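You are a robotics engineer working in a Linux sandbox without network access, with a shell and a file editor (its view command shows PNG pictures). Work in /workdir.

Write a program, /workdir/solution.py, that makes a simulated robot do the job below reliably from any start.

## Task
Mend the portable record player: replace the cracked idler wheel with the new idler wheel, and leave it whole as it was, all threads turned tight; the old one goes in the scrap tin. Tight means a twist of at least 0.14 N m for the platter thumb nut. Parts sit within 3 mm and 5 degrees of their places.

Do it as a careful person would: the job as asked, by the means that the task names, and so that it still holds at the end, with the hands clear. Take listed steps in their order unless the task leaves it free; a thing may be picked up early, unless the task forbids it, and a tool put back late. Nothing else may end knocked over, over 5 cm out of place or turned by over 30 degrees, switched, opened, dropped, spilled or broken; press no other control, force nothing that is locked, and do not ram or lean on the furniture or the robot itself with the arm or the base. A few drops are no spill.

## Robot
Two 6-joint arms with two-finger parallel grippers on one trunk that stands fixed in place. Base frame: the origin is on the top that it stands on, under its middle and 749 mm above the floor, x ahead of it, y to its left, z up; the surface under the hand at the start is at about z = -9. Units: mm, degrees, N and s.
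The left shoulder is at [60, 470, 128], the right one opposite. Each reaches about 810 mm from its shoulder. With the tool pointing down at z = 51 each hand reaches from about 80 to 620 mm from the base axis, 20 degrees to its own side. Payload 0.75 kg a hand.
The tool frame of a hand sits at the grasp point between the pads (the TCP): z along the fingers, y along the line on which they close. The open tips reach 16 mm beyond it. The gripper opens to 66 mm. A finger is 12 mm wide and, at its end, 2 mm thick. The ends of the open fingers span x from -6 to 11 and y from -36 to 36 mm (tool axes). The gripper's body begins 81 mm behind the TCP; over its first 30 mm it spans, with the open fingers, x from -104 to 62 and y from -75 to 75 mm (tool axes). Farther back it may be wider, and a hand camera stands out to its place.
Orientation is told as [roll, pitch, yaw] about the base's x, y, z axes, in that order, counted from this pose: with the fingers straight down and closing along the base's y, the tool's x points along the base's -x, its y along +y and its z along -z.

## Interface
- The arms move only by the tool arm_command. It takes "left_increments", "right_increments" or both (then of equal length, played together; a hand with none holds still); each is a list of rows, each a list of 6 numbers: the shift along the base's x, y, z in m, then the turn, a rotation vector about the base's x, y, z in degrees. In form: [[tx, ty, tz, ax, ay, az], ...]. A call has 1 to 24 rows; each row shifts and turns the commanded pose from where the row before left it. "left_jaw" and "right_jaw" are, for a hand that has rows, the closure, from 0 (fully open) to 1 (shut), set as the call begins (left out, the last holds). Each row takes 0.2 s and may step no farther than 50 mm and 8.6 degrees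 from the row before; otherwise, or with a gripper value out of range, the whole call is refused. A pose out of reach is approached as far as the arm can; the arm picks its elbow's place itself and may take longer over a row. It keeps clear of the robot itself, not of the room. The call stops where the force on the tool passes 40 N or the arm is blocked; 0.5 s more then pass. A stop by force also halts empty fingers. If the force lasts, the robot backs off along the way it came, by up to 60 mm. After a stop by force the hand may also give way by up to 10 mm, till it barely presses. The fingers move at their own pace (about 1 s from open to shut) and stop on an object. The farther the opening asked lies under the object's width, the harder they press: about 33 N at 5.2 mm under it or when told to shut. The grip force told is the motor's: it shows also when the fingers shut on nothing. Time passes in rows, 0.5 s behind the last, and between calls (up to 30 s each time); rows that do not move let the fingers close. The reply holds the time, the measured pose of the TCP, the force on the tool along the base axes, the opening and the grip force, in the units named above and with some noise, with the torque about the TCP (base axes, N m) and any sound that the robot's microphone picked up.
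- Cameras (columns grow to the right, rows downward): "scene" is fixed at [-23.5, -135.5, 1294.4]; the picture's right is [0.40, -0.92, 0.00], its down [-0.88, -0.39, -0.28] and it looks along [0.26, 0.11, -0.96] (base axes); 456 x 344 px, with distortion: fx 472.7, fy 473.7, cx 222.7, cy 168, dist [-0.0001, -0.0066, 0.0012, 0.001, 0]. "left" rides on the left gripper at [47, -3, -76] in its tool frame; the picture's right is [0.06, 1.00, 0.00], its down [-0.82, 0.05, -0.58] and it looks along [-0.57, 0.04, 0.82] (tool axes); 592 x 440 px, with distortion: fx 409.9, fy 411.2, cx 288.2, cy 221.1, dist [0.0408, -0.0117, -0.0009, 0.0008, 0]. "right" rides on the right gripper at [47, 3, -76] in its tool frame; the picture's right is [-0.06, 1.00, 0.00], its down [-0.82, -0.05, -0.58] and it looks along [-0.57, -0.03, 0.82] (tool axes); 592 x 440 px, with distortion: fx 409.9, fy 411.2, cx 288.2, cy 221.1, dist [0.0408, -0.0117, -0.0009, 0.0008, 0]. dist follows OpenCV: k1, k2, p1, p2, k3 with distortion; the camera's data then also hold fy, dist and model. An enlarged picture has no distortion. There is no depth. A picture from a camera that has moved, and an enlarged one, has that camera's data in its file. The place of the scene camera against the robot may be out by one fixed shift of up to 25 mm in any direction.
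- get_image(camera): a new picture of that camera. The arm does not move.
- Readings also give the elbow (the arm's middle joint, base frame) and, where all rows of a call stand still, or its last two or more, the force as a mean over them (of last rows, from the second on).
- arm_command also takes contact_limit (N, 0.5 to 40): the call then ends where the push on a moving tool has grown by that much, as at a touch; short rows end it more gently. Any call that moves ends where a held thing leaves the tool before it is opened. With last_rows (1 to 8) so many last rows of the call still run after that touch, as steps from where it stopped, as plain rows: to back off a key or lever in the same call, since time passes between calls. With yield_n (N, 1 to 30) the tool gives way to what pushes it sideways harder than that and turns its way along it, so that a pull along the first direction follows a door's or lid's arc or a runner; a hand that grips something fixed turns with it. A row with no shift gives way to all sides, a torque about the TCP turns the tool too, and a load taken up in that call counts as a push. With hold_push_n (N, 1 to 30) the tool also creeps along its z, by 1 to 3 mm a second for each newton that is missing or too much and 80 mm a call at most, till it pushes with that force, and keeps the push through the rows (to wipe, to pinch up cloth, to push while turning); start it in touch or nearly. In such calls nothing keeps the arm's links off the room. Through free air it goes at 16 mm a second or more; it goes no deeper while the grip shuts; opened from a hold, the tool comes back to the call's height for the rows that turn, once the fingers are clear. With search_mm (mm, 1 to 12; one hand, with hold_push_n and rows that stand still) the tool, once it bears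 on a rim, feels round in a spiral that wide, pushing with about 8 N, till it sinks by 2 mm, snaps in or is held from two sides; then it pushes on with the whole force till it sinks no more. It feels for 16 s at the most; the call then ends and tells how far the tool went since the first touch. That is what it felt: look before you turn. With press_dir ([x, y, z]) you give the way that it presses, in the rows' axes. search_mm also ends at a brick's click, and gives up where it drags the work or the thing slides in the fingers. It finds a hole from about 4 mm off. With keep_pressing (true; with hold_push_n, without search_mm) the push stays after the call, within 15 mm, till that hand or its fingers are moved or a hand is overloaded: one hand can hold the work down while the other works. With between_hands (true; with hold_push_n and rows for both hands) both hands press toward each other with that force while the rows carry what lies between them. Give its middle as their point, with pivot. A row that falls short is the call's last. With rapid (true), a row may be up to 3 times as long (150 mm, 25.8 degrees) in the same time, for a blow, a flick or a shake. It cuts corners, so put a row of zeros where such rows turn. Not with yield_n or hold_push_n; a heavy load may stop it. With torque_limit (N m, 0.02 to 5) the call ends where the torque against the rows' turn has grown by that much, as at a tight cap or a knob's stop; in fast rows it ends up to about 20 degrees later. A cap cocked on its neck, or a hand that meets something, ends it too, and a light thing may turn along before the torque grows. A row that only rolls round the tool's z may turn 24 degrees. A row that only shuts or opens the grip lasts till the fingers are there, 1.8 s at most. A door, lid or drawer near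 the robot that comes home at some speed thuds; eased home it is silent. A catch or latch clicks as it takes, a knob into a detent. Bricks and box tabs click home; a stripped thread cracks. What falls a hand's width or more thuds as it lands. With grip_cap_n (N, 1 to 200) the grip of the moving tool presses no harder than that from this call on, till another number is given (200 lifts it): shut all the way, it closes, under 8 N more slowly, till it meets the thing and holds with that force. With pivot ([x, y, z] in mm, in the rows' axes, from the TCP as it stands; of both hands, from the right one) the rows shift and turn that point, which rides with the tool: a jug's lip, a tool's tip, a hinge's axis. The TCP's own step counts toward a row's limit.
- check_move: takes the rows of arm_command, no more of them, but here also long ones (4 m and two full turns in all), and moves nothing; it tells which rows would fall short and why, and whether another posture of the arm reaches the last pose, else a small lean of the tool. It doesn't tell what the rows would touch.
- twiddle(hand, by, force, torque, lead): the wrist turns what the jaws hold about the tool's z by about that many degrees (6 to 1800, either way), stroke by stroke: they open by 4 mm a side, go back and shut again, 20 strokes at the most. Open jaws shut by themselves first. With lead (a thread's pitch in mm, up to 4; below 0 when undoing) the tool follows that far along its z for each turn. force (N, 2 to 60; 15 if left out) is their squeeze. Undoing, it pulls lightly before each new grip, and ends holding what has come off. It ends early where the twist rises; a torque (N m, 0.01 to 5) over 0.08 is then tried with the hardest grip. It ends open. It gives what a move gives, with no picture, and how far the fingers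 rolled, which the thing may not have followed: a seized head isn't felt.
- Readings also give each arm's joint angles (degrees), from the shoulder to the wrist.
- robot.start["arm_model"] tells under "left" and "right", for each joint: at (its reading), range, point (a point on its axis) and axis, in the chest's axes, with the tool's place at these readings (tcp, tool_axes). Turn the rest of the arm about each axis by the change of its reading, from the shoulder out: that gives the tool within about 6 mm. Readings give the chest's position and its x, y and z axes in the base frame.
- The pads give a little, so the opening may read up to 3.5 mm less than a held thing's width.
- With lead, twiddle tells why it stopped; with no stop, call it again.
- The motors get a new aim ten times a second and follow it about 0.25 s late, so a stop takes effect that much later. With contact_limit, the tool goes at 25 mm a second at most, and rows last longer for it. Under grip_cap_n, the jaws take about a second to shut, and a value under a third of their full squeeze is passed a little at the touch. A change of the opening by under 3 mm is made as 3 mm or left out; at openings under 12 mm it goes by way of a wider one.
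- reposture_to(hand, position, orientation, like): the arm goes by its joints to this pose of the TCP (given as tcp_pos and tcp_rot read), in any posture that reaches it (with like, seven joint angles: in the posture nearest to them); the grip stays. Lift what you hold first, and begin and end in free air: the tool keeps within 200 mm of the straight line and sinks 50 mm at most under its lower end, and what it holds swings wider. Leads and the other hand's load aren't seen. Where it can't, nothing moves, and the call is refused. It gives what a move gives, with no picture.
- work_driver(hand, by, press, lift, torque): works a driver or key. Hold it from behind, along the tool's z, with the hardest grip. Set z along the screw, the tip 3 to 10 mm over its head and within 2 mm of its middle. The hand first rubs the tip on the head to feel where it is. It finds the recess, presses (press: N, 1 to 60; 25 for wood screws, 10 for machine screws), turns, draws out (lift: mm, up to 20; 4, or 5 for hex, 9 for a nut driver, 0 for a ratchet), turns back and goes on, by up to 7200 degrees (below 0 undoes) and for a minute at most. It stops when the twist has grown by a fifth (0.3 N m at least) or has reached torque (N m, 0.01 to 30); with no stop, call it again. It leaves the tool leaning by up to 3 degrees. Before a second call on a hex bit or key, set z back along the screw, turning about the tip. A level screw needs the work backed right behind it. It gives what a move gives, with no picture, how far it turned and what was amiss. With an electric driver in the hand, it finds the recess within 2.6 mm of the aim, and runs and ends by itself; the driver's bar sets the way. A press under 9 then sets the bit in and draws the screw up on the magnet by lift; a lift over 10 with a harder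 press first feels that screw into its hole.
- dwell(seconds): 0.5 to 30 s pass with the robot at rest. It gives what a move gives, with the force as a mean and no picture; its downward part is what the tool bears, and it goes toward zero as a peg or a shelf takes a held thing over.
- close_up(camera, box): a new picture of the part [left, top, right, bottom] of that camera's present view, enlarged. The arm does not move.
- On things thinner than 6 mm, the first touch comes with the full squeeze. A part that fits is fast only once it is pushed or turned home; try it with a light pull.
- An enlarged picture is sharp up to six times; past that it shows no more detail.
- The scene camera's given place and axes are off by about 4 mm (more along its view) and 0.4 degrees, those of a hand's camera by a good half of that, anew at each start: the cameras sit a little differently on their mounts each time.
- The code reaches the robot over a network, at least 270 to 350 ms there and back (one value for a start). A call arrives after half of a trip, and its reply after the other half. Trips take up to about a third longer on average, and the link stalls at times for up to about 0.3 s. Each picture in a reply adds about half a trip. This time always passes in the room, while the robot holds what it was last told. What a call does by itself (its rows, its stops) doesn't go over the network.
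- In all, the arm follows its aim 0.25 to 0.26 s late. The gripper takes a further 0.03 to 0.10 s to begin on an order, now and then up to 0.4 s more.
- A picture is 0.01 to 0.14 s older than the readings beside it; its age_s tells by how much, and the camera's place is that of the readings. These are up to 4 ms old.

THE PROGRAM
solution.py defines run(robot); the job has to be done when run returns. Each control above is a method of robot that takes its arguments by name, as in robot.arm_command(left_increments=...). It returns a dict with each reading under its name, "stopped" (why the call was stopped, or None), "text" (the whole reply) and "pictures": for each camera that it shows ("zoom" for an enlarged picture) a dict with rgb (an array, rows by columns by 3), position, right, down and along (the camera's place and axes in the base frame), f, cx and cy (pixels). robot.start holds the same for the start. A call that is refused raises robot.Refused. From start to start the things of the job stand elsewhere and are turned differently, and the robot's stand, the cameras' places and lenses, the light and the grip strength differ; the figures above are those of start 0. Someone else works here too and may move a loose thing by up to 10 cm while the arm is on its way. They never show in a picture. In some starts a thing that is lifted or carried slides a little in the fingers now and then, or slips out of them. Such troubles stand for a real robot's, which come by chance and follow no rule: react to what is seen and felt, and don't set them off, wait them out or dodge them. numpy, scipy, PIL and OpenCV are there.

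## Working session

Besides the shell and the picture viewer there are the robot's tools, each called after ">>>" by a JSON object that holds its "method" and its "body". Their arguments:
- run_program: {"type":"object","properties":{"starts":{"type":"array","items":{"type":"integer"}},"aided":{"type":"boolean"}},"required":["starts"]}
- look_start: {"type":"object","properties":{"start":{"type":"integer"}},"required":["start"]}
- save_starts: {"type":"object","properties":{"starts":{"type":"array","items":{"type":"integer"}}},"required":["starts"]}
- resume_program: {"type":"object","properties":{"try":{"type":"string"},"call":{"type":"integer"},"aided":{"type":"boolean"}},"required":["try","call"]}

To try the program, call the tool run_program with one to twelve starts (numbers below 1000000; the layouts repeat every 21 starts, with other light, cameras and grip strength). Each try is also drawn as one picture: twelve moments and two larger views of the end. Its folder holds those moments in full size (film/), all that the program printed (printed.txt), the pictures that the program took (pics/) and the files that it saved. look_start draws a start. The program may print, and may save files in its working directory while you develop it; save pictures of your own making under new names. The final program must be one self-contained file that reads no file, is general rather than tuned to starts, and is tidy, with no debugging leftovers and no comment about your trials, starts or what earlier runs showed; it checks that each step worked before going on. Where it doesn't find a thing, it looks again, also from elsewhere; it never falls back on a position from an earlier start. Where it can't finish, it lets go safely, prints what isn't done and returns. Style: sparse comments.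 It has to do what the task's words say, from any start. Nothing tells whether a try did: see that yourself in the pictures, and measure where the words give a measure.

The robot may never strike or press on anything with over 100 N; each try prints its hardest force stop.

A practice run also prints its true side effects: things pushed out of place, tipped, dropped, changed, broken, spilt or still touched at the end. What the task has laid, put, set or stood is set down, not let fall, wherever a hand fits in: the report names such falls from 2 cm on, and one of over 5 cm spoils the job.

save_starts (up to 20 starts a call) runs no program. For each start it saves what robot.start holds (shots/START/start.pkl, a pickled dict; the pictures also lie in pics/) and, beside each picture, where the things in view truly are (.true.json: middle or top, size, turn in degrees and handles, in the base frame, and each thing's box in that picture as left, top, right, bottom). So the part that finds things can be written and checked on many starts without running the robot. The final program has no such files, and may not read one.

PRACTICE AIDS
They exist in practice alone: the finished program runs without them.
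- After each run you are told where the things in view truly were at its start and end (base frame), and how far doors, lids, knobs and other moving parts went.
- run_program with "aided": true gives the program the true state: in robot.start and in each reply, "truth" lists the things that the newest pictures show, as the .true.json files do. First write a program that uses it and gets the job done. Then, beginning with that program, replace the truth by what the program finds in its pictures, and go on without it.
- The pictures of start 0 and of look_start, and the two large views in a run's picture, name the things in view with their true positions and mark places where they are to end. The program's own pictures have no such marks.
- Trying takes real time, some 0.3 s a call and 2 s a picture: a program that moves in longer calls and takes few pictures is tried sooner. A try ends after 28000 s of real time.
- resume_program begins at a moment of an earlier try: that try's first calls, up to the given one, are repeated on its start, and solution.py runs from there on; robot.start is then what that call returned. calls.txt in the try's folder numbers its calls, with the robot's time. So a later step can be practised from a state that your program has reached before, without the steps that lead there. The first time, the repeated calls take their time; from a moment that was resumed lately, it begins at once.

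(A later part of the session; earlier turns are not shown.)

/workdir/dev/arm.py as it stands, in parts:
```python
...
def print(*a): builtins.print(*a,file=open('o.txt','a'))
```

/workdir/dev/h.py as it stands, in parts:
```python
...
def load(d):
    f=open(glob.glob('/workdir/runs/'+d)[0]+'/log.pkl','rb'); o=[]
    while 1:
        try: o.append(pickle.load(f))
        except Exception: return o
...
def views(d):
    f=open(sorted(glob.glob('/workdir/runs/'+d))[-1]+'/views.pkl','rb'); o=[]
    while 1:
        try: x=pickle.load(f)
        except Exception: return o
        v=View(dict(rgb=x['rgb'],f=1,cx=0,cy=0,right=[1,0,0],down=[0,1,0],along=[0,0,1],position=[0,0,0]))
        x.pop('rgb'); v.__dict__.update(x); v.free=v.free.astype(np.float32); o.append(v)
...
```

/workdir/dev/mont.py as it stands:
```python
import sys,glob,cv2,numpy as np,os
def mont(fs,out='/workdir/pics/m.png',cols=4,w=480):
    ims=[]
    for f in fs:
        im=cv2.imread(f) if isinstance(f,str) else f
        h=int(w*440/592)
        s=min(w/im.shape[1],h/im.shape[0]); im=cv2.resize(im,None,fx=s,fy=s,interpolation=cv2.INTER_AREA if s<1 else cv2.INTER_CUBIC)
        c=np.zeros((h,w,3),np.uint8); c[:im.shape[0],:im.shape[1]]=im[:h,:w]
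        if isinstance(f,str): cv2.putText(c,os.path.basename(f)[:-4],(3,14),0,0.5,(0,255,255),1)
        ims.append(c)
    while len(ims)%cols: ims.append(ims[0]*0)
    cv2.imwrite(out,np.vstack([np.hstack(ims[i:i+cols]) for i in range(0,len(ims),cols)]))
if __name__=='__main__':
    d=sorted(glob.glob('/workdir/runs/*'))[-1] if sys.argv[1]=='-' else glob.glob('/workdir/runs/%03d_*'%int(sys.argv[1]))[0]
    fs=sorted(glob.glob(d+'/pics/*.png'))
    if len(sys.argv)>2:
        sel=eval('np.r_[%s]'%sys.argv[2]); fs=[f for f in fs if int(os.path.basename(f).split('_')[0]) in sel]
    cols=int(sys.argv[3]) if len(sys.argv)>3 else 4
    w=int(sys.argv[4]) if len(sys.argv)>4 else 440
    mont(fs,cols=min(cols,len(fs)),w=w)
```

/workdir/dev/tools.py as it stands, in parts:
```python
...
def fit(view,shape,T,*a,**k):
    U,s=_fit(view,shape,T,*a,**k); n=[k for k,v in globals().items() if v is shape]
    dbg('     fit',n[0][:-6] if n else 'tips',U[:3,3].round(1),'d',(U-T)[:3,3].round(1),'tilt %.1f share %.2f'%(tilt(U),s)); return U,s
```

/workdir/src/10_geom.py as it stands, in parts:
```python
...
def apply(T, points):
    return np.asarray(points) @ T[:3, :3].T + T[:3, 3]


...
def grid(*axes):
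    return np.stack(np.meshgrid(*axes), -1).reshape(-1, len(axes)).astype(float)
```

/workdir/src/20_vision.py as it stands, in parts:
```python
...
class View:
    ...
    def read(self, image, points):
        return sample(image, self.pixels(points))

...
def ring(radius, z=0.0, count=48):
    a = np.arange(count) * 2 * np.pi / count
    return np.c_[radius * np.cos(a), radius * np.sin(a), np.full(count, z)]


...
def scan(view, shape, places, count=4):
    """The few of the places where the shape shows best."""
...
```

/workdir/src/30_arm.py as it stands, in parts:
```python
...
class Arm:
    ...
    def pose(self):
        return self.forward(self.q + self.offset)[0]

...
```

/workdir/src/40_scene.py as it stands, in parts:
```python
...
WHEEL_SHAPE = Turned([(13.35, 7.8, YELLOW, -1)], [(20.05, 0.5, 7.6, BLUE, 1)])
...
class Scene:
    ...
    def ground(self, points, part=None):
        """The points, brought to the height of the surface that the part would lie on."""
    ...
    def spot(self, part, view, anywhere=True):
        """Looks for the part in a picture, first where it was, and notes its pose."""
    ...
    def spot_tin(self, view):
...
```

View /workdir/pics/m.png

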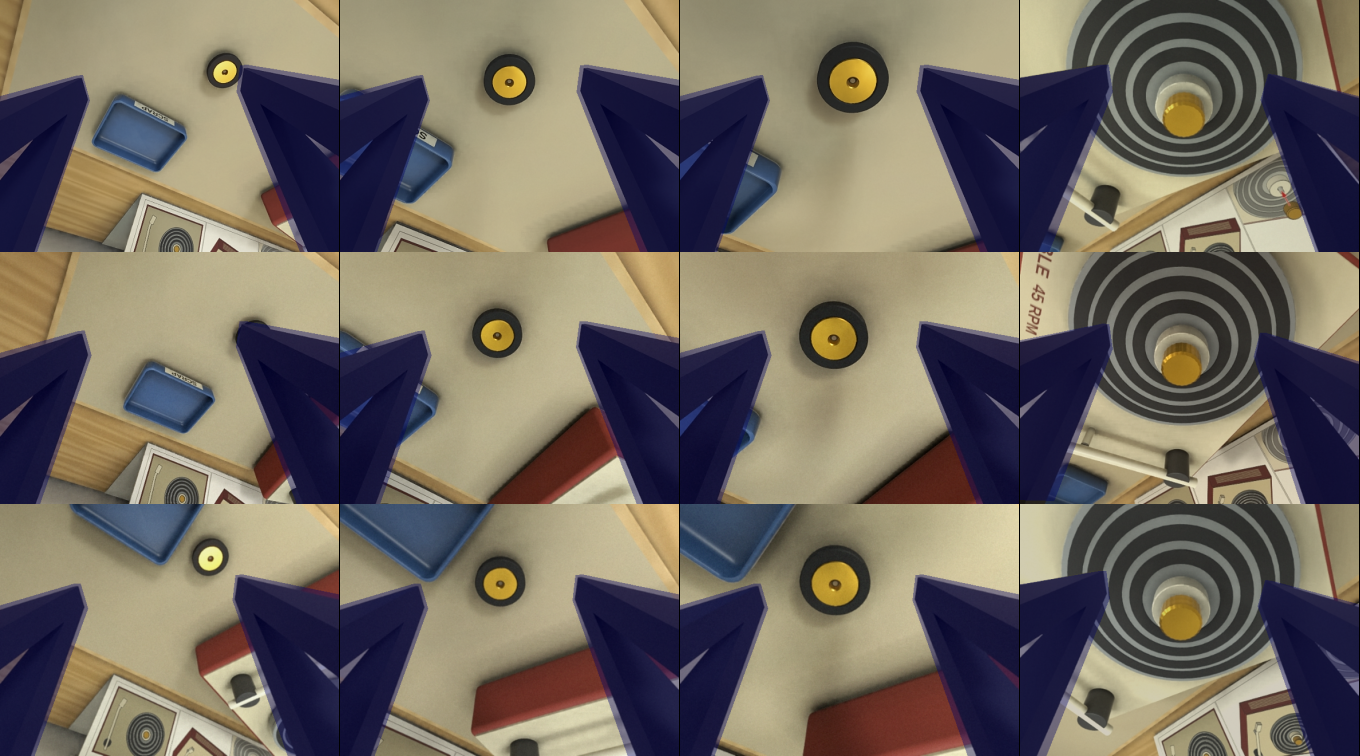

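```bash
cd /workdir && cat >> dev/h.py <<'E'
def job(path):
    import types
    class U(pickle.Unpickler):
        def persistent_load(s,o): return None
        def find_class(s,m,n): return globals()[n] if n in globals() and not m.startswith(('numpy','scipy')) else super().find_class(m,n)
    return U(open('/workdir/runs/'+path+'.pkl','rb')).load()
E
cat > /tmp/t.py <<'E'
exec(open('/workdir/dev/h.py').read())
import time
for s in (2,4,8):
    vs=views('019_start%d'%s); S=job('019_start%d/s'%s).scene
    for v in vs[-3:]:
        S.new.T=None; S.tin=None
        t=time.time(); ok=S.spot(S.new,v); t1=time.time(); tin=S.spot_tin(v)
        print(s,ok,ok and S.new.place,tin,tin and (S.tin[:3,3],np.degrees(np.arctan2(S.tin[1,0],S.tin[0,0]))),v.truth['scrap tin']['centre'],v.truth['scrap tin']['yaw'],'%.1f %.1f'%(t1-t,time.time()-t1))
        places = S.ground(grid(np.arange(70, 560, 3), np.arange(-600, 600, 3), [0]))
        for g in scan(v,WHEEL_SHAPE,places)[:2]:
            T,sh=fit(v,WHEEL_SHAPE,pose(g),5.,8.,.3)
            print('    ',T[:3,3],'%.2f'%sh,np.median(v.read(v.rgb,apply(T,ring(17,8))),0),np.median(v.read(v.rgb,apply(T,ring(9,8))),0))
E
python3 /tmp/t.py; ls runs/017_start0 runs/014_start0 runs/015_start0 runs/016_start0
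```

```text
2 True [ 302.31 -225.45    7.79] True (array([ 444.  , -264.  ,    1.16]), np.float64(88.0)) [442.0, -265.0, 12.0] -89.0 0.2 0.3
     [ 302.31 -225.45    7.79] 1.00 [54.15 51.67 48.27] [238.72 216.55  96.57]
     [ 533.69 -188.73    0.41] 0.17 [149.48 126.18  79.49] [169.15 140.74  89.21]
2 True [ 301.92 -227.13    8.34] True (array([ 447.  , -249.  ,    1.16]), np.float64(4.0)) [442.0, -265.0, 12.0] -89.0 0.1 0.3
     [ 301.92 -227.13    8.34] 0.97 [43.12 43.89 41.34] [204.88 163.17  49.19]
     [ 557.91 -174.13    0.95] 0.28 [150.37 143.87 130.09] [172.2  167.02 148.49]
2 True [ 301.75 -227.28    8.91] False False [442.0, -265.0, 12.0] -89.0 0.1 0.3
     [ 301.75 -227.28    8.91] 0.95 [39.11 39.4  37.38] [189.46 149.87  44.9 ]
     [ 286.91 -227.37    3.43] 0.05 [137.75 133.07  83.63] [117.91 113.98  59.35]
4 False False True (array([ 435. , -216. ,    1.9]), np.float64(92.0)) [425.0, -217.0, 14.0] -88.0 0.2 0.3
     [510.65   8.4    2.39] 0.20 [113.59  92.99  65.22] [135.13 111.52  72.45]
     [536.72 106.91   1.9 ] 0.21 [158.71 148.88 128.96] [207.93 203.75 174.  ]
4 True [ 295.15 -183.43    8.28] False False [425.0, -217.0, 14.0] -88.0 0.1 0.4
     [ 295.15 -183.43    8.28] 0.95 [40.72 42.09 40.32] [187.92 152.27  44.21]
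     [540.77 -71.17  -0.16] 0.26 [138.94 133.89 121.7 ] [176.79 174.16 159.8 ]
4 True [ 295.05 -183.81    8.59] False False [425.0, -217.0, 14.0] -88.0 0.1 0.3
     [ 295.05 -183.81    8.59] 0.94 [36.26 36.71 35.13] [180.28 143.67  41.62]
     [ 312.88 -178.31   -1.78] 0.14 [134.24 124.81  82.01] [116.08 108.17  43.14]
8 True [ 291.39 -248.36   13.07] True (array([ 288.  , -339.  ,    6.68]), np.float64(88.0)) [283.0, -340.0, 18.0] -91.0 0.2 0.3
     [ 291.39 -248.36   13.07] 1.00 [59.34 56.09 52.  ] [241.46 242.09 148.67]
     [463.92 -72.46   5.64] 0.23 [134.57 106.63  84.8 ] [185.26 180.24 147.67]
8 True [ 291.77 -248.29   12.87] True (array([ 279.  , -327.  ,    6.68]), np.float64(0.0)) [283.0, -340.0, 18.0] -91.0 0.1 0.3
     [ 291.77 -248.29   12.87] 0.96 [43.38 43.38 42.2 ] [193.05 154.88  50.  ]
     [462.79 -57.47  11.98] 0.48 [55.1  54.18 45.54] [57.67 55.94 49.72]
8 True [ 291.41 -248.12   13.37] False False [283.0, -340.0, 18.0] -91.0 0.1 0.3
     [ 291.41 -248.12   13.37] 0.94 [40.18 41.35 38.99] [188.45 152.19  46.75]
     [ 318.59 -270.96    5.04] 0.12 [111.11 104.42  82.08] [142.9  134.65 104.76]
runs/014_start0:
calls.txt
film
film.png
g.pkl
o.txt
pics
printed.txt
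solution.py
views.pkl

runs/015_start0:
calls.txt
film
film.png
o.txt
pics
printed.txt
solution.py
views.pkl

runs/016_start0:
calls.txt
film
film.png
g.pkl
o.txt
pics
printed.txt
solution.py
views.pkl

runs/017_start0:
calls.txt
film
film.png
h.pkl
i.pkl
o.txt
printed.txt
solution.py
```

```bash
cd /workdir && cat dev/x1.py dev/x3.py dev/x4.py dev/x5.py; python3 dev/tr.py 0 1 2 3 4 5 6 7 8 9 10 11 12 13 14 15 16 17 18 19 2>&1 | cut -c1-200; cat dev/tr.py
```

```text
def old(robot,path):
    st,sv,k=pickle.load(open('/workdir/runs/'+path+'.pkl','rb')); robot.start=st; A=[]
    for x in sv:
        a=Arm(robot,x['side']); a.offset=x['off']; a.mount=x['X']; a.command=x['qc']; a.note(x['last']); A.append(a)
    return A,k
def run(robot):
    robot=Log(robot)
    (L,R),k=old(robot,'010_start0/f'); c=k['c']
    dbg(Arm.__module__)
    L.anchor(); show(L,'anch')
    L.move(pose(c+UP*80,aim(L.bearing(c))))
    q0=L.q; c0=L.command
    def st(d):
        L.send([L.command+np.radians(d)]); dbg('      >>',np.degrees(L.command-c0),np.degrees(L.q-q0))
    for i in range(5): st(np.zeros(6))
    for s,n in((1,12),(-1,22)):
        for i in range(n): st(s*np.array([.04,0,0,.06,.06,0]))
    for s,n in((1,8),(-1,22)):
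        for i in range(n): st(s*np.array([0,.15,.07,0,0,0]))
WH=Turned([(13.4,8,GOLD,-1)],[(20,0.3,7.7,GREY,1)])
def zoom(L,p,half):
    v=L.look(); u=v.pixels(p); h=half*v.scale(p)
    b=np.clip(np.r_[u-h,u+h],0,[592,440,592,440]); return v,L.look([int(x) for x in b])
def run(robot):
    robot=Log(robot)
    (L,R),k=old(robot,'010_start0/f'); c=k['c']; zb=c[2]-84.5
    def tr(): t=robot.truth['cracked idler wheel']; dbg('      TRUE',t['centre'],t['tilt'])
    w=np.array([297.6,163.9,zb+68]); Rm=aim(26); Rm=aim(L.bearing(w)+30)
    def at(p,h): return pose(p+UP*(h+17)-Rm[:,0]*1.5,Rm)
    def relax():
        L.send([L.q+L.band(L.q).mean(0)])
    def pick(p):
        L.move(at(p,35),left_jaw=1-54/66); v=L.look(); T,s=fit(v,WH,pose(p),8); p=T[:3,3]; dbg('seen',p,s)
        L.move(at(p,14),step=10)
        for h in(9,4,0): L.creep(at(p,h)[:3,3])
        L.jaws(0,20); tr(); L.move(at(p,25),step=6); v=L.look(); T,s=fit(v,WH,L.pose@inverse(at(p,0))@pose(p),4,2,3); H=inverse(L.pose)@T; dbg('held',H[:3,3],tilt(T),s); tr()
        return H
    def put(H,p,hs):
        g=lambda h:p+UP*h-L.pose[:3,:3]@H[:3,3]
        L.move(pose(g(24),Rm))
        for h in hs: L.creep(g(h)); dbg('      at',h,(L.pose@H)[:3,3]-p)
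        tr(); relax(); L.jaws(54); tr(); L.move(pose(g(35),Rm),step=8)
    L.move(at(w,60))
    H=pick(w)
    L.move(at(w,50)); zoom(L,w,25)
    d=np.array([270,90,zb+65.]); L.move(at(d,50)); put(H,d,(12,6,2,0,-2,-2))
    for dy,ln in((0,0),(60,15),(-60,15)):
        Rv=aim(L.bearing(w)+dy,ln); L.move(pose(w-Rv@unit([-40,0,76])*80+UP*15,Rv)); zoom(L,w,25)
    L.move(at(d,50)); H=pick(d)
    for e in(0,1.5,2.5,3.5):
        dbg('=== offset',e)
        put(H,w+[e,0,0],(18,14,11,9,7,5,3,0,-2))
        H=pick(w)
RINGS=[(r,16.5,GREY,s) for a in(27,41,55,67) for r,s in((a,-1),(a+9,1))]
PL=Turned(RINGS,[],[(19,16,30)])
NU=Turned([],[(12.9,0.2,13.8,GOLD,-1)])
def zoom(L,p,half):
    v=L.look(); u=v.pixels(p); h=half*v.scale(p)
    b=np.clip(np.r_[u-h,u+h],0,[592,440,592,440]); return v,L.look([int(x) for x in b])
def sv(name,robot,L,R,**k):
    pickle.dump((robot.start,[dict(side=a.side,off=a.offset,X=a.mount,qc=a.command,last=a.reply) for a in(L,R)],k),open(name+'.pkl','wb')); dbg('KEEP',name,robot.n)
def run(robot):
    robot=Log(robot)
    (L,R),k=old(robot,'010_start0/f'); c=k['c']; zb=c[2]-84.5
    def tr(): t=robot.truth[name]; dbg('      TRUE',t['centre'],t['tilt'],t['yaw'])
    def at(p,h): Rm=aim(L.bearing(p)); return pose(p+UP*(h+gz)-Rm[:,0]*1.0,Rm)
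    def pick(p,sh,f,lift):
        L.move(at(p,140),left_jaw=1-54/66); L.move(at(p,40)); T,s=fit(L.look(),sh,pose(p),75); p=T[:3,3]; dbg('far',p,s); L.move(at(p,35)); v=L.look(); T,s=fit(v,sh,pose(p),8); p=T[:3,3]; dbg('seen',p,s)
        L.move(at(p,14),step=10)
        for h in(9,4,0): L.creep(at(p,h)[:3,3])
        assert s>.5
        L.jaws(0,f); tr(); L.move(at(p,lift),step=12); v=L.look(); T,s=fit(v,sh,L.pose@inverse(at(p,0))@pose(p),4,2,3); H=inverse(L.pose)@T; dbg('held',H[:3,3],tilt(T),s); tr()
        return H
    def put(H,p,entry):
        Rm=aim(L.bearing(p)); g=lambda h:p+UP*h-L.pose[:3,:3]@H[:3,3]
        L.move(pose(p+UP*(entry+22)-Rm@H[:3,3],Rm),step=15)
        for h in (12,7,3): L.creep(g(entry+h))
        L.settle(g(entry+3),.5); dbg('      aligned',(L.pose@H)[:3,3]-p)
        h=L.lower(g(0)); dbg('      left',h,(L.pose@H)[:3,3]-p); tr(); L.relax(); return h
    name='turntable platter'; gz=35; L.load=.3
    H=pick(np.array([411.5,344.3,zb]),PL,200,130)
    s=np.array([337.15,125.3,zb+68])
    for e in([3.5,0],[0,2.5],[-1.5,0],[0,0]):
        dbg('=== offset',e)
        if put(H,s+[*e,0],29)<4: break
    L.jaws(56); tr(); L.load=0; L.move(at(s,70),step=12); zoom(L,s+UP*35,30)
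    name='platter thumb nut'; gz=19
    H=pick(np.array([291,399.3,zb]),NU,20,130)
    s=s+UP*37
    for e in([4.5,0],[0,3.5],[-2.5,0],[0,-1.5],[0,0]):
        dbg('=== offset',e); put(H,s+[*e,0],5)
    sv('g',robot,L,R,c=c,H=H)
RINGS=[(r,16.5,GREY,s) for a in(27,41,55,67) for r,s in((a,-1),(a+9,1))]
PL=Turned(RINGS,[],[(19,16,30)])
NU=Turned([],[(12.9,0.2,13.8,GOLD,-1)])
def zoom(L,p,half):
    v=L.look(); u=v.pixels(p); h=half*v.scale(p)
    b=np.clip(np.r_[u-h,u+h],0,[592,440,592,440]); return v,L.look([int(x) for x in b])
def sv(name,robot,L,R,**k):
    pickle.dump((robot.start,[dict(side=a.side,off=a.offset,X=a.mount,qc=a.command,last=a.reply) for a in(L,R)],k),open(name+'.pkl','wb')); dbg('KEEP',name,robot.n)
def run(robot):
    robot=Log(robot)
    (L,R),k=old(robot,'016_start0/g'); c=k['c']; zb=c[2]-84.5
    def tr(): t=robot.truth['platter thumb nut']; dbg('      TRUE',t['centre'],t['tilt'],t['yaw'],'roll',L.roll)
    L.roll_to(-150,15); tr()
    for i in range(5):
        L.jaws(38); L.roll_to(150); L.creep(np.array([337.15,125.3,zb+105+18-.83*i])); L.jaws(0,10); L.roll_to(-150,15); tr()
    sv('h',robot,L,R,c=c)
    for i in range(3):
        L.jaws(38); L.roll_to(150); L.jaws(0,10)
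        for a in range(135,-151,-15):
            L.roll_to(a,8); tr()
            if abs(L.reading('ft_torque')[2])>.17: break
        else: continue
        break
    sv('i',robot,L,R,c=c)
    for f in(10,15,20,200):
        L.jaws(38); L.roll_to(100); L.jaws(0,f)
        for a in range(96,70,-4): L.roll_to(a,2); tr()
0 P [348, 122, 83] -100 W [281, -180, 12] -95 T [369, -198, 11] -89 B [356, 56, 2] -94 [332.7, 122.2, 263.8] [275.1, -91.9, 298.3]
1 P [370, 7, 91] -102 W [328, -267, 20] -87 T [466, -297, 19] -86 B [371, -23, 10] -86 [288.6, 35.3, 271.4] [333.8, -252.2, 272.5]
2 P [376, 164, 84] -101 W [306, -227, 13] -90 T [442, -265, 12] -89 B [362, 14, 3] -89 [314.9, 163.0, 264.5] [341.1, -95.2, 264.5]
3 P [361, 77, 91] -93 W [296, -293, 20] -90 T [432, -329, 19] -88 B [349, -52, 10] -88 [278.8, 83.0, 271.4] [287.3, -208.2, 311.9]
4 P [340, 145, 86] -74 W [289, -181, 15] -89 T [425, -217, 14] -88 B [342, 61, 5] -88 [328.1, 135.4, 266.2] [340.1, -99.6, 264.3]
5 P [342, 114, 89] -77 W [299, -257, 18] -92 T [433, -299, 17] -91 B [363, -18, 8] -91 [340.3, 102.3, 269.1] [306.5, -178.4, 294.0]
6 P [370, 76, 90] -87 W [332, -235, 19] -87 T [441, -219, 18] 104 B [376, 8, 9] -86 [281.7, 72.3, 270.2] [322.1, -148.2, 270.1]
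7 P [320, 169, 85] -86 W [284, -248, 14] -91 T [420, -286, 13] -89 B [342, -7, 4] -89 [256.0, 137.3, 308.9] [319.5, -153.8, 265.9]
8 P [374, 20, 90] -112 W [291, -245, 19] -94 T [283, -340, 18] -91 B [362, -8, 9] -93 [286.6, 46.6, 270.0] [314.6, -276.3, 271.3]
9 P [378, -56, 92] -84 W [289, -297, 21] -96 T [420, -348, 20] -95 B [369, -63, 11] -95 [300.6, 470.3, 325.3] [268.8, -321.3, 351.7]
10 P [358, -4, 90] -81 W [314, -231, 19] -89 T [451, -266, 18] -88 B [365, 11, 9] -88 [285.1, 54.3, 270.1] [336.0, -295.7, 271.2]
11 P [331, 106, 84] -66 W [311, -300, 13] -85 T [281, -196, 12] 34 B [345, -55, 3] -84 [332.9, 122.5, 263.7] [299.7, -189.8, 265.2]
12 P [356, 159, 89] -73 W [299, -232, 18] -90 T [434, -269, 17] -89 B [354, 9, 8] -89 [312.7, 167.4, 269.7] [323.3, -145.1, 269.4]
13 P [358, 57, 87] -75 W [297, -245, 16] -94 T [430, -291, 15] -93 B [369, -8, 6] -93 [340.4, 100.0, 267.4] [278.4, -218.9, 306.2]
14 P [329, 71, 88] -87 W [285, -150, 17] -94 T [418, -197, 16] -93 B [358, 86, 7] -93 [323.3, 146.9, 269.0] [305.0, -181.1, 293.1]
15 P [367, 29, 90] -80 W [287, -247, 19] -94 T [420, -295, 18] -93 B [360, -11, 9] -93 [281.5, 72.5, 271.1] [318.8, -271.3, 271.4]
16 P [335, 75, 88] -96 W [244, -170, 17] -96 T [145, -178, 16] 99 B [322, 65, 7] -94 [274.4, 96.2, 291.2] [326.3, -138.4, 268.7]
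17 P [361, 140, 88] -84 W [289, -250, 18] -92 T [424, -293, 17] -91 B [354, -11, 8] -91 [313.1, 166.6, 269.9] [327.8, -135.4, 268.7]
18 P [374, 118, 92] -82 W [315, -181, 21] -89 T [397, -216, 20] -92 B [367, 61, 11] -88 [265.8, 117.5, 300.8] [316.1, -159.9, 272.3]
19 P [367, -21, 82] -86 W [284, -254, 12] -92 T [419, -295, 11] -90 B [346, -14, 2] -90 [395.9, 469.8, 258.6] [363.4, -271.0, 263.6]
import json,glob,sys,pickle
for n in map(int,sys.argv[1:]):
    th={}
    for f in glob.glob('/workdir/shots/%d/pics/*.true.json'%n):
        for t in json.load(open(f))['things']: th[t['name']]=t
    def g(k):
        t=th.get(k); return '-' if t is None else '%s %d'%([int(x) for x in t['centre']],t['yaw'])
    s=pickle.load(open('/workdir/shots/%d/start.pkl'%n,'rb'))
    print(n,'P',g('turntable platter'),'W',g('new idler wheel'),'T',g('scrap tin'),'B',g('record player project board'),s['left_tcp_pos'],s['right_tcp_pos'])
```

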